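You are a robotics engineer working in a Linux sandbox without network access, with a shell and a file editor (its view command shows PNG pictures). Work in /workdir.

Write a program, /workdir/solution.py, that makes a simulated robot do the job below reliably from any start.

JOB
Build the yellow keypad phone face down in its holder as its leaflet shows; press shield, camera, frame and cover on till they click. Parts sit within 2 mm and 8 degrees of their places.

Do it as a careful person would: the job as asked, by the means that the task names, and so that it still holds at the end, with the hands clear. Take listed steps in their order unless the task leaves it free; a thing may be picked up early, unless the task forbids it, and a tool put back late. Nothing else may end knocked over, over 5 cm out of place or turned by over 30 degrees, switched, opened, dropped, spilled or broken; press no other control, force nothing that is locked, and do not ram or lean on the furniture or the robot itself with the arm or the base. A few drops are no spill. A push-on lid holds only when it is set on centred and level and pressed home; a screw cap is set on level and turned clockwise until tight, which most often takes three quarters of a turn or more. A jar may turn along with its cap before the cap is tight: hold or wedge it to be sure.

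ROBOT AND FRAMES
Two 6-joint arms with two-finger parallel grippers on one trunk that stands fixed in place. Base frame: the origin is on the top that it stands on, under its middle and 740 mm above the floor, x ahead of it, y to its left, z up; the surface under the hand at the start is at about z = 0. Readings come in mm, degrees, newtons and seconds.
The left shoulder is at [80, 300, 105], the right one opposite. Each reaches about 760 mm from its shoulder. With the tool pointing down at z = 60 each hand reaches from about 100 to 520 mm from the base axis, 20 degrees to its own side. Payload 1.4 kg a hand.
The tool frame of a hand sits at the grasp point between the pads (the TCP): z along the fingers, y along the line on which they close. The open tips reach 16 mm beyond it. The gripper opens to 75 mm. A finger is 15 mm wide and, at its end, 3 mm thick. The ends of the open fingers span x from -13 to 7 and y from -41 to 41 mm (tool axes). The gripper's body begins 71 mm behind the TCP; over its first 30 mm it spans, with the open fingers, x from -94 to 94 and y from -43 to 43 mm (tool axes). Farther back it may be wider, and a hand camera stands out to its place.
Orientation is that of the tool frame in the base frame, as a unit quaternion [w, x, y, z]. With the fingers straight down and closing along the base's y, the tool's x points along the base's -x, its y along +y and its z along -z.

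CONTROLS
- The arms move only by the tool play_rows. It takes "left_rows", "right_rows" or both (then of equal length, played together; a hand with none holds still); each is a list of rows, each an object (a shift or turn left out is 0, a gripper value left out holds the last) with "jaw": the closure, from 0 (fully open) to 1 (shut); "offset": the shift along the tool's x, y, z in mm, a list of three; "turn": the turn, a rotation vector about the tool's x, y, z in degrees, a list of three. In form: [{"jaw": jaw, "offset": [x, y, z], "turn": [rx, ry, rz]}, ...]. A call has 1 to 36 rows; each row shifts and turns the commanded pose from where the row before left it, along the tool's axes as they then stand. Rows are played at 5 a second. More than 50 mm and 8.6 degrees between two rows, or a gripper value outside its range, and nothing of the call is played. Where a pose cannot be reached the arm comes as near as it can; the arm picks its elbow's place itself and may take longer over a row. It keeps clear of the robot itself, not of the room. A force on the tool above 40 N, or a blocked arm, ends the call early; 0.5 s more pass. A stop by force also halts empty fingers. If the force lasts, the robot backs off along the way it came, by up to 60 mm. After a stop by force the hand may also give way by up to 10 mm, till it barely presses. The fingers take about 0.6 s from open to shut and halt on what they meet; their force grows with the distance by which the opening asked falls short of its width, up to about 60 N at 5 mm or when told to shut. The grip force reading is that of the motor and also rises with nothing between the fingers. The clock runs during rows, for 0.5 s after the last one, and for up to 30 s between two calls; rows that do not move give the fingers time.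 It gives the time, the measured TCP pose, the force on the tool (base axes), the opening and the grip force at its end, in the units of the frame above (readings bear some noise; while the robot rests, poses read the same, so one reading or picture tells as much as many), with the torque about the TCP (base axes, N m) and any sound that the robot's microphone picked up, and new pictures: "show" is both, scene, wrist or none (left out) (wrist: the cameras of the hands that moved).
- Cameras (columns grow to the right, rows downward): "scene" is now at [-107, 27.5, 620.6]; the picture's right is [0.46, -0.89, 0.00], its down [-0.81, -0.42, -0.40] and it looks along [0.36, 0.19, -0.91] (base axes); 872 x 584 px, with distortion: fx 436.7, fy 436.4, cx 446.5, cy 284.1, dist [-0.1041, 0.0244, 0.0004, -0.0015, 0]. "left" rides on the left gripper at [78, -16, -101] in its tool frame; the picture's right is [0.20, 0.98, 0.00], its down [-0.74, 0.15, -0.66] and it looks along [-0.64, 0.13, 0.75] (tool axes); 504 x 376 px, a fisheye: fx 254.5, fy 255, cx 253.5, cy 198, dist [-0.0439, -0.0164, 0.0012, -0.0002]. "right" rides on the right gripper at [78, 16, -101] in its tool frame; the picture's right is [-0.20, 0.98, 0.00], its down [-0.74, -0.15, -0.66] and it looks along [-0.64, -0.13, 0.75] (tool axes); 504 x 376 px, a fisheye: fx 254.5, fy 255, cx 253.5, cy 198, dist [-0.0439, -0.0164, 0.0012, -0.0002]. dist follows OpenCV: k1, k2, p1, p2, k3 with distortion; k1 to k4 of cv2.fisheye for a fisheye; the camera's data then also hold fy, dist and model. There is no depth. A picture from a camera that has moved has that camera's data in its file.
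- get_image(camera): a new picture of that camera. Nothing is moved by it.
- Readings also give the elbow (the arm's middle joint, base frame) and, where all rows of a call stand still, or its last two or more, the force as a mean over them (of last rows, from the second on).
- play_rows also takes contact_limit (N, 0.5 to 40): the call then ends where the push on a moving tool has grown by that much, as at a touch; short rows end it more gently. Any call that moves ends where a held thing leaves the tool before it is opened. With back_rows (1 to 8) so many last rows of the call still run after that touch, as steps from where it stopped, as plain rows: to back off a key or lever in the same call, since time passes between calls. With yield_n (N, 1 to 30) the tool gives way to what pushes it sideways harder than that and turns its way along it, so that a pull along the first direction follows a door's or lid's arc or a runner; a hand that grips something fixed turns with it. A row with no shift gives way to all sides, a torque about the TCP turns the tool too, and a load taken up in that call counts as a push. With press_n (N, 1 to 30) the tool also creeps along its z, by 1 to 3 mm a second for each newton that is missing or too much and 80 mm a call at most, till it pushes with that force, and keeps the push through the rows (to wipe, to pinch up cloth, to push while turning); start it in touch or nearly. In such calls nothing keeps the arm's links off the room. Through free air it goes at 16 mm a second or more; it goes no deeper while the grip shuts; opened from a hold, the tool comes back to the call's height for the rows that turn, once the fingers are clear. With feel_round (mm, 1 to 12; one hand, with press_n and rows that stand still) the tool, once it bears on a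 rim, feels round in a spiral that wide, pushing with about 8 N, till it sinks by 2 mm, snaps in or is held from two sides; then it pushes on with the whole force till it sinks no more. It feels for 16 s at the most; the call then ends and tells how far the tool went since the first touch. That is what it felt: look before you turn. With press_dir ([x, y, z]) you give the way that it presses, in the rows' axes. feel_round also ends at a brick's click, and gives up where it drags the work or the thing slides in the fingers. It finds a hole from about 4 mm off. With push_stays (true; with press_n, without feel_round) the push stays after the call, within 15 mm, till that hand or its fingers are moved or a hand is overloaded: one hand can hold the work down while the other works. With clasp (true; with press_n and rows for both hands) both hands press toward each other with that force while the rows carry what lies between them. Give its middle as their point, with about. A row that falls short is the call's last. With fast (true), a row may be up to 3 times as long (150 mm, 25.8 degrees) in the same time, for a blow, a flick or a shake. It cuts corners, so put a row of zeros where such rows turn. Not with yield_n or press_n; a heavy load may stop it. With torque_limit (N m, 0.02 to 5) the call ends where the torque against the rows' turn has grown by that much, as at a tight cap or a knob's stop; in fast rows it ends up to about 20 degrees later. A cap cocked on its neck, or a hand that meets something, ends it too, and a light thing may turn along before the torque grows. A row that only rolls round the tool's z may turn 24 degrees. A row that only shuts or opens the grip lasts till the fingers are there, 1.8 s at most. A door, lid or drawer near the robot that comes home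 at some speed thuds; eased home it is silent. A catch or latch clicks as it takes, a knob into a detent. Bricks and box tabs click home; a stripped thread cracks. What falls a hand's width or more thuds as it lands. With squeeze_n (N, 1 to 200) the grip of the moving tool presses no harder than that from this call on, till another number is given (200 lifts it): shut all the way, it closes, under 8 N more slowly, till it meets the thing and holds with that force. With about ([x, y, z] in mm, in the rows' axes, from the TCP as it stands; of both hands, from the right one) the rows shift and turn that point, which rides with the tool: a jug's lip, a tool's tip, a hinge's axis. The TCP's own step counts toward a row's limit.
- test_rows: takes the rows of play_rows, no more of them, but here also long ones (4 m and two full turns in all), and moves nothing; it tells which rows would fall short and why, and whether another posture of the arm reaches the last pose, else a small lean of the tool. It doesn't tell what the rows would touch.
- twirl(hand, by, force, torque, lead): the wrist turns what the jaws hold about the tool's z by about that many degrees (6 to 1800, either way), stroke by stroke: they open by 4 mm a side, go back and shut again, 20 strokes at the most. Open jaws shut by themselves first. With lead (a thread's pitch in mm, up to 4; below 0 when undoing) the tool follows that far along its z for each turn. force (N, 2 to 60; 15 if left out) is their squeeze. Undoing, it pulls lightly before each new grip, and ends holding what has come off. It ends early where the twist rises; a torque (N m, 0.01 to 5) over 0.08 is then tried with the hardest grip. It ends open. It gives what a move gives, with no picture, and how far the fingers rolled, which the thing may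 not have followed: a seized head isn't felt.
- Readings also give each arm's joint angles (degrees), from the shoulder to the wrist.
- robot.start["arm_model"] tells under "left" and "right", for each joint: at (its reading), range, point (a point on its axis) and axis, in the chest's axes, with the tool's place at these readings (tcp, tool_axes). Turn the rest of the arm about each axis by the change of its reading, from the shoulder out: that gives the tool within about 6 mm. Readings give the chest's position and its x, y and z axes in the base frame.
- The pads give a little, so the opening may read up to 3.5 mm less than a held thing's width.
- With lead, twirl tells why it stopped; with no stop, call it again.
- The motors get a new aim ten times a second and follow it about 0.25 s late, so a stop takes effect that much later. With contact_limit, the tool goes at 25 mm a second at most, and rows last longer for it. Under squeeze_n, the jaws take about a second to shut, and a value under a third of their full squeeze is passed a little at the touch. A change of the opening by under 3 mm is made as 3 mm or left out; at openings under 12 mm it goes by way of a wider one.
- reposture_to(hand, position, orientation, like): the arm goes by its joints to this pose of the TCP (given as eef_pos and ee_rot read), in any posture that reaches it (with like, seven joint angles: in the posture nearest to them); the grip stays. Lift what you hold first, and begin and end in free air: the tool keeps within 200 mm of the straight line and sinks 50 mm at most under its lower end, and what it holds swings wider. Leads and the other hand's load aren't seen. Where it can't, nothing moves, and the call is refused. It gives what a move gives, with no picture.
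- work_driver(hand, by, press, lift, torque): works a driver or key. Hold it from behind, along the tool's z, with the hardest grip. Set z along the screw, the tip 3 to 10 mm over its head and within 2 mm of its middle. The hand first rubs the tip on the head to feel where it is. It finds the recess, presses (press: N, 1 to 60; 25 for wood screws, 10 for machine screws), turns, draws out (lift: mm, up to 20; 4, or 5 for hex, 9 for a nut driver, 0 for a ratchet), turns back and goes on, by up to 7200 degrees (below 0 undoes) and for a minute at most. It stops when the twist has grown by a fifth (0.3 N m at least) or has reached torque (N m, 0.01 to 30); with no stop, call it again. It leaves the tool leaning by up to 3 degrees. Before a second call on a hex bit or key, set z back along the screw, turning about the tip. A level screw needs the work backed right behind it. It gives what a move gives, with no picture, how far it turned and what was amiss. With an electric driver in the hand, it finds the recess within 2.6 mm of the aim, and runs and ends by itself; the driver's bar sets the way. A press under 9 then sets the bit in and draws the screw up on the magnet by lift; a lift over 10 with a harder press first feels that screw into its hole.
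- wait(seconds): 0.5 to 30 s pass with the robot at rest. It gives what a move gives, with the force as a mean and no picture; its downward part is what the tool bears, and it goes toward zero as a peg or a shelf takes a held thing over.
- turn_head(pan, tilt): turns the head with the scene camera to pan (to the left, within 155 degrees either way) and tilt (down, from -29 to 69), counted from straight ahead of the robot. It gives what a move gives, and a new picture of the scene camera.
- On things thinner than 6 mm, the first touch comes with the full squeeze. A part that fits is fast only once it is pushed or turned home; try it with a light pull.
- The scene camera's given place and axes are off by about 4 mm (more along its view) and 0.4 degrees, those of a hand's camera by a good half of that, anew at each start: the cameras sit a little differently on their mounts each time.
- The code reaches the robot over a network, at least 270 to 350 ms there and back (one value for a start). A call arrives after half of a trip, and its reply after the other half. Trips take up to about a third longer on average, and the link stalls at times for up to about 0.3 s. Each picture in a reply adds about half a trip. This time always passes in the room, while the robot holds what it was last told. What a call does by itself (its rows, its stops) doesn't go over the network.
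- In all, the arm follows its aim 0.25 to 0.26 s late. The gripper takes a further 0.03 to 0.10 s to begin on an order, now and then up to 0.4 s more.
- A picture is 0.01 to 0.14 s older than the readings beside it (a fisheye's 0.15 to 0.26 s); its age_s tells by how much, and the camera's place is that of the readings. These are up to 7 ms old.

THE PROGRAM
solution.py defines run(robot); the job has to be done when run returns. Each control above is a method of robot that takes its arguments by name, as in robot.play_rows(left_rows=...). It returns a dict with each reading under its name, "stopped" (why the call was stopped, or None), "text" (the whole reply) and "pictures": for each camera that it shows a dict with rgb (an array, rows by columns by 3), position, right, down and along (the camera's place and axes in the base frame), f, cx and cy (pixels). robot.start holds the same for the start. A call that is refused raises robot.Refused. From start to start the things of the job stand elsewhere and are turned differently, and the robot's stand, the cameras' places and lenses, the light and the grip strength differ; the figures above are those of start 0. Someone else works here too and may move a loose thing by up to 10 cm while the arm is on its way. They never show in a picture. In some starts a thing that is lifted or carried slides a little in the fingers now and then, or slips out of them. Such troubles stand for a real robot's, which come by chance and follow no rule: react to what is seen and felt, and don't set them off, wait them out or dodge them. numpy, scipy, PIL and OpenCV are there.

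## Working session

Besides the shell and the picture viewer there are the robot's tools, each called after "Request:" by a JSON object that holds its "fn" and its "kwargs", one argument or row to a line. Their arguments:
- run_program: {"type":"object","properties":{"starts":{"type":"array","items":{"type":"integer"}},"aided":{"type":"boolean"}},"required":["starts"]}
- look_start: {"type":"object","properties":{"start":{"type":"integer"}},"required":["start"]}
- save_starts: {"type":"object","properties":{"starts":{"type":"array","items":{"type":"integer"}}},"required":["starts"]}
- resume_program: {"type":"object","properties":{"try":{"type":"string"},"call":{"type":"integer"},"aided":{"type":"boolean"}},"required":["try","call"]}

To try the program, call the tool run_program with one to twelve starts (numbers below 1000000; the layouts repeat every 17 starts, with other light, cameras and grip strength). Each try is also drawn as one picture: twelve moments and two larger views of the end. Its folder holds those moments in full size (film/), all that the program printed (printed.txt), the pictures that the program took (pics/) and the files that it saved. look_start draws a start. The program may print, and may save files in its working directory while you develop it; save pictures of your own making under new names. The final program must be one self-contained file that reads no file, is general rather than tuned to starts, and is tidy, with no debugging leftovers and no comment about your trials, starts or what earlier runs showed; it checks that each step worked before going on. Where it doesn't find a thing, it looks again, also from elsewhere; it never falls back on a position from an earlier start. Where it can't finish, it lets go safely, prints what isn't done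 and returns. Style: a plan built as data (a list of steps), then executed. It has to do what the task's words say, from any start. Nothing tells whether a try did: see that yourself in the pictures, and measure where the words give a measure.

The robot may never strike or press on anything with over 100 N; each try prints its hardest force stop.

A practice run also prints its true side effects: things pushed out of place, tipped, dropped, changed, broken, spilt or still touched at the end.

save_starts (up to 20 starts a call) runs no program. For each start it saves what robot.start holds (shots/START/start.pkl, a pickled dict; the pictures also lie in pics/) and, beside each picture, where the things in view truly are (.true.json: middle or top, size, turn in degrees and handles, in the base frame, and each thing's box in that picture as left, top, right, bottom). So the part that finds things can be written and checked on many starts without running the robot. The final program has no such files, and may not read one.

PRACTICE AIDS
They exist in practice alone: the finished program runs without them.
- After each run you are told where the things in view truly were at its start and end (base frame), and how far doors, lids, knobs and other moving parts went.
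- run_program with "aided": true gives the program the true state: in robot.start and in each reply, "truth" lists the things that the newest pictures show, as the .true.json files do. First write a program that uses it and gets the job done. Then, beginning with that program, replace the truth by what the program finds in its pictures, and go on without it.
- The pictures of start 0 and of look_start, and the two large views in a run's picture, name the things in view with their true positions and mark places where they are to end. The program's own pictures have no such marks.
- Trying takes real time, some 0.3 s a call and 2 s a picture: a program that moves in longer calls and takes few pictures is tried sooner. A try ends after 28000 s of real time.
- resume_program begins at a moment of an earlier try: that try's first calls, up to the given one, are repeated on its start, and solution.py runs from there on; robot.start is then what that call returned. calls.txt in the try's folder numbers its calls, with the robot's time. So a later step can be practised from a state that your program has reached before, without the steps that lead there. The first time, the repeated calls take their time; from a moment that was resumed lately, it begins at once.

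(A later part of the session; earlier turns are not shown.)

Request:
{"fn": "run_program", "kwargs": {
  "starts": [0,1,3,5,6,9],
  "aided": true
}}

```text
start 0: the program ran to its end; ended at 884 s after 200 calls; force stops 0; side effects: key sim on the floor; picture: runs/037_start0/film.png
truly, at the start (base frame, mm): front shell middle [295.0, 276.0, 18.0], turned -74.0 degrees; rubber keypad middle [273.0, 41.0, 16.0], turned -87.0 degrees; display module middle [162.0, 165.0, 2.0], turned -85.0 degrees; blue earpiece middle [255.0, -37.0, 15.0], turned -87.0 degrees; circuit board middle [271.0, 359.0, 15.0], turned -74.0 degrees; torch lamp middle [457.0, -27.0, 8.0], turned 88.0 degrees; vibration motor middle [405.0, -29.0, 16.0], turned -87.0 degrees; ringer speaker middle [445.0, -27.0, 15.0], turned -87.0 degrees; sim card middle [483.0, -25.0, 13.0], turned -87.0 degrees; green battery middle [441.0, 50.0, 16.0], turned -87.0 degrees; shield can middle [425.0, 242.0, 2.0], turned -6.0 degrees; square camera middle [330.0, -33.0, 15.0], turned -87.0 degrees; inner frame middle [247.0, 442.0, 18.0], turned -74.0 degrees; battery cover middle [222.0, 524.0, 17.0], turned -74.0 degrees; screen bracket middle [425.0, -264.0, 9.0], turned -90.0 degrees; dimmer knob middle [365.0, -242.0, 9.0], turned -90.0 degrees
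truly, at the end (base frame, mm): front shell middle [295.0, 276.0, 18.0], turned -74.0 degrees; rubber keypad middle [273.0, 41.0, 16.0], turned -87.0 degrees; display module middle [162.0, 165.0, 2.0], turned -85.0 degrees; blue earpiece middle [255.0, -37.0, 15.0], turned -87.0 degrees; circuit board middle [271.0, 360.0, 15.0], turned -74.0 degrees; vibration motor middle [405.0, -29.0, 16.0], turned -87.0 degrees; ringer speaker middle [445.0, -27.0, 15.0], turned -87.0 degrees; green battery middle [441.0, 50.0, 16.0], turned -87.0 degrees; shield can middle [425.0, 242.0, 2.0], turned -6.0 degrees; square camera middle [330.0, -33.0, 15.0], turned -87.0 degrees; inner frame middle [247.0, 442.0, 18.0], turned -74.0 degrees; battery cover middle [223.0, 524.0, 17.0], turned -74.0 degrees; microscope base middle [330.0, -470.0, 20.0], turned -90.0 degrees; keypad phone leaflet middle [629.0, 216.0, 133.0], turned -90.0 degrees; focus arm middle [296.0, -612.0, 20.0], turned -90.0 degrees; small parts rack middle [365.0, 11.0, 7.0], turned -87.0 degrees
~~^^^^^^^^^^^^^^^^^^^^^^^^^^^^^^^^^^^^^^^^^^^^^^^^^^^^^^^^^^^^^^^^^^^^^^^^^^^^^^^^^^^^^^^
  File "solution.py", line 1033, in play
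    self.note(self.robot.play_rows(**{self.side + "_rows": rows[first:first + 36]}, **show, **options))
              ~~~~~~~~~~~~~~~~~~~~^^^^^^^^^^^^^^^^^^^^^^^^^^^^^^^^^^^^^^^^^^^^^^^^^^^^^^^^^^^^^^^^^^^^
  File "solution.py", line 2287, in f
    if len(LOG)>CAP: raise SystemError('call cap')
                     ^^^^^^^^^^^^^^^^^^^^^^^^^^^^^
SystemError: call cap

calls 201 troubles 2

start 1: the program ran to its end; ended at 768 s after 200 calls; force stops 0; side effects: key sim on the floor; picture: runs/037_start1/film.png
truly, at the start (base frame, mm): front shell middle [387.0, 94.0, 18.0], turned -84.0 degrees; rubber keypad middle [184.0, -143.0, 16.0], turned -94.0 degrees; display module middle [455.0, -30.0, 6.0], turned -140.0 degrees; blue earpiece middle [156.0, -218.0, 15.0], turned -94.0 degrees; circuit board middle [378.0, 179.0, 15.0], turned -84.0 degrees; torch lamp middle [347.0, -212.0, 8.0], turned -12.0 degrees; vibration motor middle [306.0, -228.0, 16.0], turned -94.0 degrees; ringer speaker middle [346.0, -231.0, 15.0], turned -94.0 degrees; sim card middle [384.0, -233.0, 13.0], turned -94.0 degrees; green battery middle [351.0, -154.0, 16.0], turned -94.0 degrees; shield can middle [230.0, 27.0, 2.0], turned 141.0 degrees; square camera middle [231.0, -223.0, 15.0], turned -94.0 degrees; inner frame middle [369.0, 265.0, 18.0], turned -84.0 degrees; battery cover middle [361.0, 351.0, 17.0], turned -84.0 degrees; zoom lens middle [330.0, -372.0, 48.0], turned -90.0 degrees; housing rack middle [374.0, 222.0, 7.0], turned -84.0 degrees
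truly, at the end (base frame, mm): front shell middle [387.0, 94.0, 18.0], turned -84.0 degrees; rubber keypad middle [184.0, -143.0, 16.0], turned -94.0 degrees; display module middle [455.0, -30.0, 6.0], turned -140.0 degrees; blue earpiece middle [156.0, -218.0, 15.0], turned -94.0 degrees; circuit board middle [379.0, 180.0, 15.0], turned -84.0 degrees; torch lamp middle [347.0, -212.0, 8.0], turned -12.0 degrees; vibration motor middle [306.0, -228.0, 16.0], turned -94.0 degrees; ringer speaker middle [346.0, -231.0, 15.0], turned -94.0 degrees; green battery middle [351.0, -154.0, 16.0], turned -94.0 degrees; shield can middle [230.0, 27.0, 2.0], turned 141.0 degrees; square camera middle [231.0, -223.0, 15.0], turned -94.0 degrees; inner frame middle [369.0, 265.0, 18.0], turned -84.0 degrees; battery cover middle [361.0, 351.0, 17.0], turned -84.0 degrees; adapter ring middle [240.0, -298.0, 12.0], turned -90.0 degrees; microscope camera middle [245.0, -370.0, 21.0], turned -90.0 degrees; clamp nut middle [315.0, -305.0, 12.0], turned -90.0 degrees
~~^^^^^^^^^^^^^^^^^^^^^^^^^^^^^^^^^^^^^^^^^^^^^^^^^^^^^^^^^^^^^^^^^^^^^^^^^^^^^^^^^^^^^^^
  File "solution.py", line 1033, in play
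    self.note(self.robot.play_rows(**{self.side + "_rows": rows[first:first + 36]}, **show, **options))
              ~~~~~~~~~~~~~~~~~~~~^^^^^^^^^^^^^^^^^^^^^^^^^^^^^^^^^^^^^^^^^^^^^^^^^^^^^^^^^^^^^^^^^^^^
  File "solution.py", line 2287, in f
    if len(LOG)>CAP: raise SystemError('call cap')
                     ^^^^^^^^^^^^^^^^^^^^^^^^^^^^^
SystemError: call cap

calls 201 troubles 1

start 3: the program ran to its end; ended at 428 s after 154 calls; force stops 0; side effects: none; picture: runs/037_start3/film.png
truly, at the start (base frame, mm): front shell middle [370.0, -18.0, 18.0], turned -88.0 degrees; rubber keypad middle [277.0, -243.0, 16.0], turned -91.0 degrees; display module middle [182.0, -55.0, 2.0], turned -36.0 degrees; blue earpiece middle [254.0, -319.0, 15.0], turned -91.0 degrees; circuit board middle [367.0, 68.0, 15.0], turned -88.0 degrees; torch lamp middle [205.0, -221.0, 2.0], turned -97.0 degrees; vibration motor middle [404.0, -321.0, 16.0], turned -91.0 degrees; ringer speaker middle [444.0, -322.0, 15.0], turned -91.0 degrees; sim card middle [482.0, -322.0, 13.0], turned -91.0 degrees; green battery middle [445.0, -245.0, 16.0], turned -91.0 degrees; shield can middle [211.0, -121.0, 2.0], turned -55.0 degrees; square camera middle [329.0, -320.0, 15.0], turned -91.0 degrees; inner frame middle [365.0, 154.0, 18.0], turned -88.0 degrees; battery cover middle [362.0, 240.0, 17.0], turned -88.0 degrees; small parts rack middle [367.0, -279.0, 7.0], turned -91.0 degrees; sim tray packet middle [305.0, 375.0, 14.0], turned -15.0 degrees
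truly, at the end (base frame, mm): front shell middle [370.0, -18.0, 18.0], turned -88.0 degrees; rubber keypad middle [277.0, -243.0, 16.0], turned -91.0 degrees; display module middle [182.0, -55.0, 2.0], turned -36.0 degrees; circuit board middle [367.0, 69.0, 15.0], turned -88.0 degrees; torch lamp middle [205.0, -221.0, 2.0], turned -97.0 degrees; ringer speaker middle [444.0, -321.0, 15.0], turned -91.0 degrees; sim card middle [471.0, -166.0, 0.0], turned -103.0 degrees; green battery middle [445.0, -245.0, 16.0], turned -91.0 degrees; shield can middle [211.0, -121.0, 2.0], turned -55.0 degrees; inner frame middle [365.0, 154.0, 18.0], turned -88.0 degrees; battery cover middle [362.0, 240.0, 17.0], turned -88.0 degrees; keypad phone leaflet middle [628.0, -107.0, 133.0], turned -91.0 degrees; small parts rack middle [367.0, -279.0, 7.0], turned -91.0 degrees; sim tray packet middle [305.0, 375.0, 14.0], turned -15.0 degrees; housing rack middle [366.0, 111.0, 7.0], turned -88.0 degrees; adapter ring middle [240.0, -398.0, 12.0], turned -90.0 degrees
calls 155 troubles 3

start 5: the program ran to its end; ended at 273 s after 81 calls; force stops 0; side effects: none; picture: runs/037_start5/film.png
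truly, at the start (base frame, mm): front shell middle [218.0, 36.0, 18.0], turned -100.0 degrees; rubber keypad middle [264.0, -170.0, 16.0], turned -90.0 degrees; display module middle [125.0, -135.0, 2.0], turned -56.0 degrees; blue earpiece middle [242.0, -247.0, 15.0], turned -90.0 degrees; circuit board middle [232.0, 120.0, 15.0], turned -100.0 degrees; torch lamp middle [189.0, -299.0, 2.0], turned -135.0 degrees; vibration motor middle [392.0, -248.0, 16.0], turned -90.0 degrees; ringer speaker middle [432.0, -248.0, 15.0], turned -90.0 degrees; sim card middle [470.0, -248.0, 13.0], turned -90.0 degrees; green battery middle [432.0, -171.0, 16.0], turned -90.0 degrees; shield can middle [252.0, -270.0, 8.0], turned 86.0 degrees; square camera middle [317.0, -248.0, 15.0], turned -90.0 degrees; inner frame middle [247.0, 205.0, 18.0], turned -100.0 degrees; battery cover middle [261.0, 290.0, 17.0], turned -100.0 degrees; clamp nut middle [315.0, -355.0, 12.0], turned -90.0 degrees; small parts rack middle [354.0, -206.0, 7.0], turned -90.0 degrees
truly, at the end (base frame, mm): front shell middle [218.0, 36.0, 18.0], turned -100.0 degrees; rubber keypad middle [265.0, -170.0, 16.0], turned -90.0 degrees; display module middle [125.0, -135.0, 2.0], turned -56.0 degrees; blue earpiece middle [242.0, -247.0, 15.0], turned -90.0 degrees; circuit board middle [399.0, 110.0, 2.0], turned -117.0 degrees; torch lamp middle [189.0, -299.0, 2.0], turned -135.0 degrees; vibration motor middle [392.0, -248.0, 16.0], turned -90.0 degrees; ringer speaker middle [432.0, -248.0, 15.0], turned -90.0 degrees; sim card middle [470.0, -248.0, 13.0], turned -90.0 degrees; green battery middle [433.0, -171.0, 16.0], turned -90.0 degrees; shield can middle [252.0, -270.0, 8.0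], turned 86.0 degrees; square camera middle [317.0, -248.0, 15.0], turned -90.0 degrees; inner frame middle [247.0, 205.0, 18.0], turned -100.0 degrees; battery cover middle [261.0, 290.0, 17.0], turned -100.0 degrees; microscope camera middle [245.0, -420.0, 21.0], turned -90.0 degrees; collar middle [240.0, -492.0, 6.0], turned -90.0 degrees
~~^^^^^^^^^^^^
  File "solution.py", line 860, in pose
    return self.between(outer, name)[0]
           ~~~~~~~~~~~~^^^^^^^^^^^^^
  File "solution.py", line 855, in between
    (origin, outer_slope), (place, slope) = self.locate(outer), self.locate(name)
                                                                ~~~~~~~~~~~^^^^^^
  File "solution.py", line 849, in locate
    outer, slope = self.locate(self.parents[name])
                               ~~~~~~~~~~~~^^^^^^
KeyError: 'board'

calls 82 troubles 3

start 6: the program ran to its end; ended at 417 s after 147 calls; force stops 0; side effects: none; picture: runs/037_start6/film.png
truly, at the start (base frame, mm): front shell middle [416.0, -39.0, 18.0], turned -92.0 degrees; rubber keypad middle [283.0, -230.0, 16.0], turned -91.0 degrees; display module middle [122.0, -184.0, 2.0], turned -43.0 degrees; blue earpiece middle [260.0, -307.0, 15.0], turned -91.0 degrees; circuit board middle [418.0, 47.0, 15.0], turned -92.0 degrees; torch lamp middle [408.0, 9.0, 8.0], turned 17.0 degrees; vibration motor middle [410.0, -309.0, 16.0], turned -91.0 degrees; ringer speaker middle [450.0, -309.0, 15.0], turned -91.0 degrees; sim card middle [488.0, -310.0, 13.0], turned -91.0 degrees; green battery middle [451.0, -232.0, 16.0], turned -91.0 degrees; shield can middle [483.0, -332.0, 8.0], turned -36.0 degrees; square camera middle [335.0, -308.0, 15.0], turned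 -91.0 degrees; inner frame middle [420.0, 133.0, 18.0], turned -92.0 degrees; battery cover middle [423.0, 219.0, 17.0], turned -92.0 degrees; small parts rack middle [372.0, -266.0, 7.0], turned -91.0 degrees; sim tray packet middle [305.0, 375.0, 14.0], turned -15.0 degrees
truly, at the end (base frame, mm): front shell middle [416.0, -39.0, 18.0], turned -92.0 degrees; rubber keypad middle [283.0, -230.0, 16.0], turned -91.0 degrees; display module middle [122.0, -184.0, 2.0], turned -43.0 degrees; blue earpiece middle [260.0, -307.0, 15.0], turned -91.0 degrees; circuit board middle [417.0, 47.0, 15.0], turned -91.0 degrees; torch lamp middle [408.0, 9.0, 8.0], turned 17.0 degrees; vibration motor middle [410.0, -309.0, 16.0], turned -91.0 degrees; ringer speaker middle [450.0, -309.0, 15.0], turned -91.0 degrees; sim card middle [475.0, -152.0, 0.0], turned -102.0 degrees; green battery middle [451.0, -232.0, 16.0], turned -91.0 degrees; shield can middle [483.0, -332.0, 8.0], turned -36.0 degrees; square camera middle [335.0, -308.0, 15.0], turned -91.0 degrees; inner frame middle [420.0, 133.0, 18.0], turned -92.0 degrees; battery cover middle [423.0, 219.0, 17.0], turned -92.0 degrees; small parts rack middle [372.0, -266.0, 7.0], turned -91.0 degrees; keypad phone leaflet middle [625.0, -93.0, 133.0], turned -90.0 degrees
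calls 148 troubles 3

start 9: the program ran to its end; ended at 500 s after 195 calls; force stops 0; side effects: key sim on the floor; picture: runs/037_start9/film.png
truly, at the start (base frame, mm): front shell middle [411.0, 99.0, 18.0], turned -86.0 degrees; rubber keypad middle [174.0, -121.0, 16.0], turned -93.0 degrees; display module middle [224.0, 34.0, 2.0], turned -152.0 degrees; blue earpiece middle [149.0, -197.0, 15.0], turned -93.0 degrees; circuit board middle [405.0, 185.0, 15.0], turned -86.0 degrees; torch lamp middle [445.0, -80.0, 2.0], turned 87.0 degrees; vibration motor middle [299.0, -203.0, 16.0], turned -93.0 degrees; ringer speaker middle [338.0, -205.0, 15.0], turned -93.0 degrees; sim card middle [376.0, -207.0, 13.0], turned -93.0 degrees; green battery middle [342.0, -128.0, 16.0], turned -93.0 degrees; shield can middle [486.0, -42.0, 2.0], turned 74.0 degrees; square camera middle [224.0, -200.0, 15.0], turned -93.0 degrees; inner frame middle [398.0, 271.0, 18.0], turned -86.0 degrees; battery cover middle [392.0, 357.0, 17.0], turned -86.0 degrees; housing rack middle [402.0, 228.0, 7.0], turned -86.0 degrees; zoom lens middle [330.0, -372.0, 48.0], turned -90.0 degrees
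truly, at the end (base frame, mm): front shell middle [411.0, 99.0, 18.0], turned -86.0 degrees; rubber keypad middle [174.0, -121.0, 16.0], turned -93.0 degrees; display module middle [224.0, 34.0, 2.0], turned -152.0 degrees; blue earpiece middle [149.0, -197.0, 15.0], turned -93.0 degrees; circuit board middle [405.0, 186.0, 15.0], turned -85.0 degrees; torch lamp middle [445.0, -80.0, 2.0], turned 87.0 degrees; vibration motor middle [299.0, -203.0, 16.0], turned -93.0 degrees; ringer speaker middle [338.0, -205.0, 15.0], turned -93.0 degrees; green battery middle [342.0, -128.0, 16.0], turned -93.0 degrees; shield can middle [486.0, -42.0, 2.0], turned 74.0 degrees; square camera middle [224.0, -200.0, 15.0], turned -93.0 degrees; inner frame middle [398.0, 271.0, 18.0], turned -86.0 degrees; battery cover middle [392.0, 357.0, 17.0], turned -86.0 degrees; clamp nut middle [315.0, -305.0, 12.0], turned -90.0 degrees; zoom lens middle [330.0, -372.0, 48.0], turned -90.0 degrees; adapter ring middle [240.0, -298.0, 12.0], turned -90.0 degrees
calls 196 troubles 3
```

```bash
cd /workdir/dev; cat mk.sh; wc -l src/*.py; cat src/m_job.py
```

```text
#!/bin/bash
cd /workdir/dev; python - "$@" <<'PY'
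import glob,sys
open('../solution.py','w').write('\n\n'.join(open(f).read() for f in sorted(glob.glob('src/*.py'))+sys.argv[1:]))
PY
python -m py_compile ../solution.py
grep -q "^def run" ../solution.py || echo NO RUN; python -m pyflakes ../solution.py 2>/dev/null | head
    16 src/0_head.py
    75 src/a_geom.py
    70 src/b_shape.py
   317 src/c_vision.py
    65 src/d_chain.py
   242 src/e_things.py
    99 src/f_map.py
   225 src/g_hand.py
   120 src/h_sight.py
   143 src/i_bench.py
   241 src/j_find.py
   185 src/k_moves.py
   222 src/l_parts.py
   220 src/m_job.py
  2240 total
# ---------------------------------------------------------------- the job

PLAN = [
    ("survey",), ("take_stock",), ("gauge_fingers",),
    ("fit", "shell"),
    ("fit", "earpiece"), ("fit", "keypad"), ("fit", "display"), ("check", "shell", "earpiece", "keypad", "display"),
    ("fit", "board"),
    ("fit", "camera"), ("press", "camera"), ("fit", "shield"), ("press", "shield"),
    ("fit", "motor"), ("fit", "lamp"),
    ("fit", "sim"), ("fit", "speaker"), ("check", "motor", "lamp", "sim", "speaker"),
    ("fit", "frame"), ("press", "frame", "motor", "lamp", "sim", "speaker"),
    ("fit", "battery"),
    ("fit", "cover"), ("press", "cover"), ("check", "shell"),
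]


class Job:
    """The steps of the plan. Each returns once it has worked, and raises Stuck if it cannot be done."""

    def __init__(self, robot):
        self.bench = Bench(robot)
        self.world, self.finder = self.bench.world, Finder(self.bench)
        self.move = self.origin = None          # the move that is under way, and the place where it began
        self.clicked, self.clicks_before, self.insertions = set(), {}, Counter()

    def survey(self):
        """Learns how the hands' cameras sit, and finds holder and racks with the head's camera."""
        bench, world = self.bench, self.world
        for hand in bench.hands:
            observe_fingers(world, hand)
            bench.park(hand)
            for opening in (45, 18):
                hand.grip(opening, look=True)
                observe_fingers(world, hand)
        for pan, tilt in ((0, 62), (25, 60), (-25, 60), (0, 48)):
            picture = Picture(bench.robot.turn_head(pan=pan, tilt=tilt)["pictures"]["scene"], "scene")
            world.put("scene", None, picture.read, doubt_of(4, 4, 5, 0.4, 0.4, 0.4))
            if all([name in world.places or self.spot_fixture(picture, name) for name in FIXTURES]):
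                return
        raise Stuck("the holder and both racks are not to be seen")

    def spot_fixture(self, picture, name):
        world, doubt = self.world, doubt_of(10, 10, 0.2, 0.05, 0.05, 3)
        stock = [part for part in PARTS if PARTS[part].rack == name]
        world.put(name, None, flat(340, 0, 0, -90), doubt)
        for part in stock:
            world.put(part, name, flat(*PARTS[part].slot, RACK_TOP), doubt_of(0.4, 0.4, 0.1, 0.2, 0.2, 0.7))
        for _, thing in search(picture, Shape(assemble(world, name)), world.pose(name, "scene"), 460, range(-40, 41, 4), 3.0):
            place = world.pose("scene") @ thing
            world.put(name, None, flat(*place[:2, 3], 0, yaw_of(place)), doubt)
            found = observe(world, picture, name, None)
            if found.taken and found.likeness > SURE:
                return True
        for thing in stock + [name]:
            world.forget(thing)
        return False

    def take_stock(self):
        """Looks over the racks, and takes the parts that are not in their slots off the map."""
        bench, world = self.bench, self.world
        for rack, spots in RACK_HALVES.items():
            likeness = dict.fromkeys(world.children(rack), 0.0)
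            for spot in spots:
                view = bench.view(bench.hover(carry(world.pose(rack), spot), HIGH))
                for name in likeness:
                    likeness[name] = max(likeness[name], observe(world, view, name, None).likeness)
            say('stock', {name: round(value, 2) for name, value in likeness.items()})
            for name in likeness:
                if likeness[name] < 0.35:
                    world.forget(name)

    def gauge_fingers(self):
        """Each hand touches some flat tops within its reach, to learn where its fingers end."""
        bench = self.bench
        for hand in sorted(bench.hands, key=lambda hand: hand is not bench.active):
            for name, spot in (("battery", (0, 0, 5.3)), ("holder", (0, 0, 22)), ("board", (0, 10, 1.3))):
                try:
                    stand = bench.fingertip(name, spot, [hand])[1] if name in self.world.places else None
                    if stand is not None and tilt_of(stand) < 12:
                        bench.touch(hand, name, stand)
                        bench.feel(hand, name, stand, 1.6)
                        hand.rise(16)
                except Trouble:
                    self.recover()

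    def fit(self, name):
        """Puts a part in its seat from wherever it lies, and goes on until it is seen to sit well."""
        misses = Counter()
        for _ in range(14):
            try:
                posture = self.finder.find(name)
                near = self.at_seat(posture)
                if near and not inspect(self.bench, [name], self.clicked, self.allowed(name)):
                    return
                if near and PARTS[name].card and 0.5 < misfit(self.world, name, 0) < 14:
                    self.insertions[name] += 1
                    coax(self.bench, name)
                else:
                    self.shift(posture, misses)
            except Trouble as trouble:
                self.recover(trouble)
        raise Stuck(f"the {name} does not go into its seat")

    def allowed(self, name):
        """The misfit that passes: a part that looks a shade off each time that it is put in does sit well."""
        return min(1 + 0.25 * max(self.insertions[name] - 1, 0), 1.75 + PARTS[name].card)

    def at_seat(self, posture):
        part = PARTS[posture]
        if part.host not in self.world.places:
            return False
        lie = step_of(lie_of(self.world, posture))
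        return self.world.parents[posture] == part.host or np.abs(lie[:3]).max() < 3 and np.abs(lie[3:]).max() < 10

    def shift(self, posture, misses, final=True):
        """Takes a part a move nearer to its seat, or just to a rack, unless a neighbour has to be moved out of the way first."""
        bench, planner = self.bench, Planner(self.bench, posture, misses)
        move = planner.plan(final)
        if move is None or move.cost > 2 * EASY:
            move = planner.clearing(move) or move
        if move is None:
            self.finder.lose(posture)
            raise Trouble(f"no hand can take the {posture}")
        say(move.hand.side, move.name, 'kind', move.grasp.kind, 'hold', step_of(move.grasp.hold), 'open', move.grasp.opening, 'clear', move.grasp.clearance, 'to', move.berth.host, step_of(move.berth.place), 'tip', move.berth.tip, 'cost', move.cost)
        self.move, self.origin = move, Berth("holder", self.world.pose(move.name, "holder"))
        self.clicks_before[move.name] = self.clicks()
        try:
            pick(bench, move)
        except Missed:
            misses[move.grasp.kind] += 1
            raise
        if move.berth.seat:
            insert(bench, move)
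            self.insertions[move.name] += 1
        else:
            lay_down(bench, move)
            if not PARTS[move.name].host or tilt_of(landing(move.name, move.grasp.hold, 0)) > 6:
                self.finder.lose(move.name, close_by=True)

    def check(self, *names):
        """Looks over parts again before they are covered, and puts right those that have been disturbed."""
        for name in inspect(self.bench, names, self.clicked, 1.5):
            self.fit(name)

    def clicks(self):
        return sum(hand.clicks for hand in self.bench.hands)

    def press(self, name, *beneath):
        """Presses a part till it clicks. One that does not is taken out, what is beneath it checked, and put in again."""
        def clicked():
            return self.clicks() > self.clicks_before.setdefault(name, self.clicks())

        for _ in range(4):
            try:
                for spot in PARTS[name].spots * 2:
                    if not clicked():
                        press(self.bench, name, spot, clicked)
                say('PRESSED', name, clicked())
                if not clicked():
                    self.shift(name, Counter(), final=not beneath)
                    if beneath:
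                        self.check(*beneath)
            except Trouble as trouble:
                self.recover(trouble)
            if clicked() and name in self.world.places:
                self.clicked.add(name)
                return pin(self.world, name)
            self.fit(name)
        raise Stuck(f"the {name} does not click")

    def recover(self, trouble=None):
        """Gets the hand empty and clear of the work, and the map right about what it held."""
        say('TROUBLE', trouble)
        if isinstance(trouble, (Gone, Missed)):
            self.finder.lose(self.move.name, close_by=isinstance(trouble, Missed) and not self.move.hand.holding)
            self.move.hand.holding = None
        for _ in range(3):
            with contextlib.suppress(Trouble):
                return self.bench.active and self.free(self.bench.active)

    def free(self, hand):
        hand.play([hand.ease()] * 3, pace=0.5)
        if hand.holding and hand.width > PARTS[hand.holding].size[self.move.grasp.kind[0]] - 3.5:
            self.put_aside()
        elif hand.holding:
            self.finder.lose(hand.holding)
            hand.holding = None
        if hand.width > 1.5 and hand.reply[hand.side + "_grasp_force"] > 5:
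            hand.grip(max(12.2, hand.width + 4.5))
        if hand.place[2, 3] < CLEAR - 5:
            hand.drive(hand.over(hand.angles, CLEAR - hand.place[2, 3]), [hand.angles + hand.shoulder(8)], pace=0.5)

    def put_aside(self):
        """Lays the held part down on a rack, or else where it came from, so that it can be taken anew."""
        bench, move = self.bench, self.move
        hand, planner = move.hand, Planner(bench, move.name)
        hold = landing(move.name, move.grasp.hold, 0) @ move.grasp.hold
        berths = sorted(planner.stages(), key=lambda berth: berth.cost + planner.awkwardness(hand, planner.place_of(berth) @ hold))
        berth = next((berth for berth in berths if bench.reaches(hand, planner.place_of(berth) @ hold)), self.origin)
        self.world.put(move.name, hand.side, inv(move.grasp.hold), SHIFTED)
        lay_down(bench, Move(move.name, hand, move.grasp, berth))
        self.finder.lose(move.name, close_by=True)

    def withdraw(self):
        """Leaves the hands empty and clear of the work."""
        self.recover()
        with contextlib.suppress(Trouble):
            self.bench.make_way(None)


def run(robot):
    job = Job(robot)
    for index, (step, *arguments) in enumerate(PLAN):
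        say('=====', step, *arguments)
        try:
            getattr(job, step)(*arguments)
        except (Stuck, Trouble, robot.Refused) as trouble:
            print(f"Stopped: {trouble}. Not done:", ", ".join(" ".join(step) for step in PLAN[index:]))
            break
    job.withdraw()
```

```bash
cd /workdir/dev; cat src/l_parts.py
```

```text
# ---------------------------------------------------------------- handling parts


def nearest_seat(world, name):
    part = PARTS[name]
    return flat(*part.seat, np.round(yaw_of(world.pose(name, part.host)) / part.same) * part.same)


def lie_of(world, name):
    """How a part lies in the frame of its seat."""
    return inv(nearest_seat(world, name)) @ world.pose(name, PARTS[name].host)


def pick(bench, move):
    """Takes a part by its sides and lifts it."""
    world, hand, name, grasp, part = bench.world, move.hand, move.name, move.grasp, PARTS[move.name]
    axis, planned = grasp.kind[0], world.places[name]
    width, window = part.size[axis], (part.tips[1] - part.tips[0]) / 2

    def goal():
        return world.pose(name) @ grasp.hold

    relief, sweep = Relief(world), finger_sweep(width - 6, grasp.opening + 6)
    hover = 6.5 - min(0.0, *(relief.gaps(goal() @ pose((x, 0, 0)), sweep).min() for x in (-3, 3)))
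    bench.travel(hand, goal(), hover + 19, opening=grasp.opening)
    if not bench.look(hand, name, slack=doubt_of(4, 4, 0.3, 0.3, 0.3, 5)):
        raise Gone(f"the {name} is not where it was")
    if np.linalg.norm((world.places[name] - planned)[:2, 3]) > 4:
        raise Trouble(f"the {name} has shifted")
    hand.drive(hand.stance(goal()) + hand.shoulder(hover), look=True)
    for _ in range(4):
        if not bench.look(hand, name):
            raise Gone(f"the {name} is not where it was")
        if hand.trim(goal(), (grasp.opening - width) / 8, 2.0):
            break
    on_floor = grasp.clearance < 2.5 and world.parents[name] != part.host
    if on_floor:
        hand.sink(hand.place[2, 3] - goal()[2, 3] + grasp.clearance + 1, look=True)
        bench.look(hand, name)
        bench.feel(hand, name, raised(grasp.hold, -grasp.clearance), 2.5)
    if not on_floor or grasp.clearance > window + 0.1 or abs(hand.place[2, 3] - goal()[2, 3] + grasp.clearance) > 1:
        too_high = 0
        for attempt in itertools.count():
            slack = window + 0.08 * max(attempt - 3, 0)
            if hand.trim(goal(), 0.9 + 0.05 * attempt, 1.0 + 0.1 * attempt, (-slack, slack)):
                break
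            seen = bench.look(hand, name)
            too_high = too_high + 1 if hand.place[2, 3] > goal()[2, 3] + slack + 0.3 else 0
            blocked = too_high > 3 or attempt and hand.place[2, 3] > goal()[2, 3] + 6
            if not seen or blocked or attempt > 10 or tilt_of(inv(goal()) @ hand.place) > 6:
                raise Missed(f"the fingers do not get round the {name}")
    say('  pick err', err(hand, goal()))
    for spare in (3.6, 0.3, 3.5, 0.1) if part.card else ():     # centres it between the fingers
        hand.grip(width + spare)
    hand.grip(0, part.squeeze)
    if not grasp.least < hand.width < width + 1.5:
        raise Missed(f"the fingers did not close on the {name}")
    order = [0, 1, 2, 3, 4, 5] if axis else [1, 0, 2, 4, 3, 5]
    world.hand_to(name, hand.side)
    world.loosen(name, doubt_of(*np.array([0.3, 3, 0.2, 3, 0.7, 5])[order]))
    world.measure(hand.side, name, inv(grasp.hold), np.array([99, 0.1, 99, 0.3, 99, 0.3])[order])
    hand.holding = name
    hand.drive(hand.over(hand.angles, 25), [hand.angles + hand.shoulder(8)], look=True)
    if hand.width < width - 3.5:
        raise Missed(f"the {name} did not come up with the fingers")
    bench.look(hand, name)
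    say('  in hand', step_of(inv(grasp.hold) @ world.pose(hand.side, name)), hand.width)


def insert(bench, move):
    """Lines the held part up over its seat by sight, sets it down there and lets go."""
    world, hand, name, part, seat = bench.world, move.hand, move.name, PARTS[move.name], move.berth.place

    def goal(rise=0.0):
        return raised(world.pose(part.host) @ seat @ world.pose(hand.side, name), rise)

    for rise in (22, 34):
        bench.travel(hand, goal(), rise)
        if bench.look(hand, part.host, name, slack=SHIFTED):
            break
    else:
        raise Trouble(f"the {name} and the {part.host} are not both to be seen")
    say('  in hand', step_of(inv(move.grasp.hold) @ world.pose(hand.side, name)), hand.width)
    hand.drive(hand.stance(goal(part.depth)) + hand.shoulder(12), look=True)
    bench.look(hand, part.host, name)
    hand.drive(hand.stance(goal(part.depth)) + hand.shoulder(6), look=True)
    for jitter in ((0, 0), (0, 0), (0.5, 0), (-0.5, 0), None):
        for attempt in range(8):
            bench.look(hand, part.host)
            within = part.play * (0.45 + 0.04 * attempt)
            if hand.trim(pose((*(jitter or (0, 0)), 0)) @ goal(part.depth), within, np.degrees(2 * within / max(part.size[:2]))):
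                break
        say('  lined', step_of(inv(seat) @ world.pose(name, part.host)), attempt)
        hand.sink(hand.place[2, 3] - goal()[2, 3], look=True)
        bench.look(hand, part.host, name)
        lie = inv(seat) @ world.pose(name, part.host)
        ray = lie[:3, 3] - (inv(seat) @ world.pose(hand.camera, part.host))[:3, 3]
        offset = lie[:2, 3] + ray[:2] / ray[2] * (np.clip(lie[2, 3], 0, part.depth + part.proud + 2 * part.card) - lie[2, 3])
        floor = (world.pose(part.host) @ seat)[2, 3] + 1.0 + 0.6 * part.tiny
        low = lie[2, 3] < 0.7 * part.depth + part.proud + 2.5 * part.card or hand.place[2, 3] < floor
        say('  down ', step_of(lie), offset, low, hand.reply[hand.side + '_contact_force'], true(name))
        if jitter is None or low and np.abs(offset).max() < part.play + 0.15:
            break
        hand.rise(7, look=True)
    release(bench, move, min(max(12.2, part.size[move.grasp.kind[0]] + 4.5), part.room))


def lay_down(bench, move):
    """Sets the held part down on a rack."""
    world, hand, name, berth = bench.world, move.hand, move.name, move.berth

    def goal():
        return world.pose(berth.host) @ berth.place @ landing(name, move.grasp.hold, berth.tip) @ world.pose(hand.side, name)

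    bench.travel(hand, goal(), 22)
    bench.look(hand, berth.host, name)
    hand.drive(hand.stance(goal()) + hand.shoulder(8), look=True)
    for _ in range(3):
        bench.look(hand, berth.host)
        if hand.trim(goal(), 0.7, 3):
            break
    hand.sink(hand.place[2, 3] - goal()[2, 3])
    release(bench, move, max(14, PARTS[name].size[move.grasp.kind[0]] + 8))
    world.put(name, berth.host, berth.place, doubt_of(1.5, 1.5, 0.15, 0.3, 0.3, 4))


def release(bench, move, opening):
    """Takes the strain off the hand, lets go of the held part and draws the fingers up clear of it."""
    hand = move.hand
    hand.play([hand.ease()] * 2)
    hand.grip(opening)
    bench.world.hand_to(move.name, move.berth.host)
    hand.holding = None
    hand.rise(16, pace=0.2)


def misfit(world, name, proud):
    """How far a part is from lying flat in its seat, as a multiple of what pictures may be wrong by."""
    part, lie = PARTS[name], lie_of(world, name)
    top = carry(lie, (0, 0, part.size[2]))
    rise = top[2] - part.size[2] - proud + np.abs(lie[2, :2]) @ np.maximum(np.divide(part.size[:2], 2) - 4, 3.5)
    excess = max(rise - 0.55 * part.tiny, 1.25 * (np.abs(top[:2]).max() - part.play))
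    return excess / (0.48 + 0.012 * radius_of(name) + 0.6 * bool(part.proud))


def pin(world, name, proud=0.0):
    """Takes a part to lie flat in its seat, as near to where it was seen as its play allows."""
    part, lie = PARTS[name], lie_of(world, name)
    x, y = np.clip(carry(lie, (0, 0, part.size[2]))[:2], -part.play, part.play)
    twist = np.degrees(2 * part.play / max(part.size[:2]))
    place = nearest_seat(world, name) @ flat(x, y, proud, np.clip(yaw_of(lie), -twist, twist))
    world.put(name, part.host, place, doubt_of(0.3, 0.3, 0.03, 0.02, 0.02, twist / 2))


def leanings(world, picture, name):
    """How well a picture shows a small part flat in its seat, and with each of its sides up on the guides."""
    part, shape, leans = PARTS[name], Shape(LOOKS[name]), [np.eye(4)]
    for (axis, size), sign in itertools.product(zip("yx", part.size), (1, -1)):
        slope = 1.8 / (size - 1)
        rotation = turn(axis, sign * np.degrees(np.arcsin(slope)))
        leans.append(pose((*(1.3 * rotation[2, :2] / slope), slope * size / 2), rotation))
    seat = world.pose(part.host, picture.camera) @ nearest_seat(world, name)
    backdrop = Shape(assemble(world, "holder", name)), world.pose("holder", picture.camera)
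    cell, hidden = 0.7 * np.linalg.norm(seat[:3, 3]) / picture.focal[0], grow(picture.fingers, 2).astype(np.uint8)
    doubt = doubt_of(0.6, 0.6, 0.1, 0.3, 0.3, 3)
    fits = [fit(picture, shape, seat @ lean, doubt, cell, hidden=hidden, backdrop=backdrop, rounds=6) for lean in leans]
    return [found.match + found.pattern for found in fits]


def inspect(bench, names, clicked, allowed):
    """Looks at parts in the phone from three sides, and returns those whose misfit is more than allowed."""
    world, proud = bench.world, {name: PARTS[name].proud * (name not in clicked) for name in names}
    for name in names:
        tilt = np.degrees(1.2 / np.array(PARTS[name].size[1::-1]))
        world.put(name, PARTS[name].host, raised(nearest_seat(world, name), proud[name]), doubt_of(1, 1, 1, *tilt, 2 * tilt.min()))
    world.loosen("shell", doubt_of(0.4, 0.4, 0, 0, 0, 0.3))
    middle = np.mean([world.pose(name)[:3, 3] for name in names], axis=0)
    hand, views, bad = bench.hover(middle, CLEAR - middle[2]), {name: [] for name in names}, []
    for _ in bench.circle(hand):
        for name, found in bench.sight(hand, names, SHIFTED).items():
            if found.taken:
                telling = PARTS[name].tiny and not PARTS[name].proud and found.seen > 0.5
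                views[name].append(leanings(world, hand.picture(), name) if telling else [0.0] * 5)
    for name in names:
        level, *propped = np.mean(views[name] or [[0.0] * 5], axis=0)
        error = misfit(world, name, proud[name]) + 30 * max(max(propped) - level - 0.005, 0)
        say('RESULT', name, step_of(lie_of(world, name)), 'misfit', error, len(views[name]), true(name))
        say('  propped', name, round(1000 * (max(propped) - level)))
        if len(views[name]) < 2 or error > allowed:
            bad.append(name)
        else:
            pin(world, name, proud[name])
    return bad


def coax(bench, name):
    """Sets the shut fingers on a card that rests on its guides, and drags it along till it drops in."""
    world, part = bench.world, PARTS[name]
    hand, stand = bench.fingertip(name, (0, 0, part.size[2]))
    offset = (world.pose(part.host) @ nearest_seat(world, name))[:2, :2] @ lie_of(world, name)[:2, 3]
    bench.touch(hand, name, stand)
    start, way = hand.place[:3, 3], -offset / np.linalg.norm(offset)
    for force in np.arange(2, 7.1, 0.7):
        hand.play([hand.leaning(np.r_[force * way, -4.0])] * 4, pace=0.3)
        travel = hand.place[:3, 3] - start
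        say('  drag', force, offset, travel, hand.reply[hand.side + '_contact_force'])
        if travel[:2] @ way > np.linalg.norm(offset) + 3.5:
            break
    hand.play([hand.ease()] * 2, pace=0.3)
    hand.rise(16, pace=0.3)


def press(bench, name, spot, clicked):
    """Presses on a spot of a part with the shut fingers, harder and harder, until `clicked()` holds."""
    hand, stand = bench.fingertip(name, spot)
    bench.touch(hand, name, stand)
    for force in (8, 14, 20, 26, 32):
        if not clicked():
            hand.play([hand.leaning(np.array([0, 0, -force]))] * 4, pace=0.3)
            say('  press', force, err(hand, bench.world.pose(name) @ stand), hand.reply[hand.side + '_contact_force'], sounds(hand.reply))
    hand.play([hand.ease()] * 2, pace=0.3)
    hand.rise(16, pace=0.3)
```

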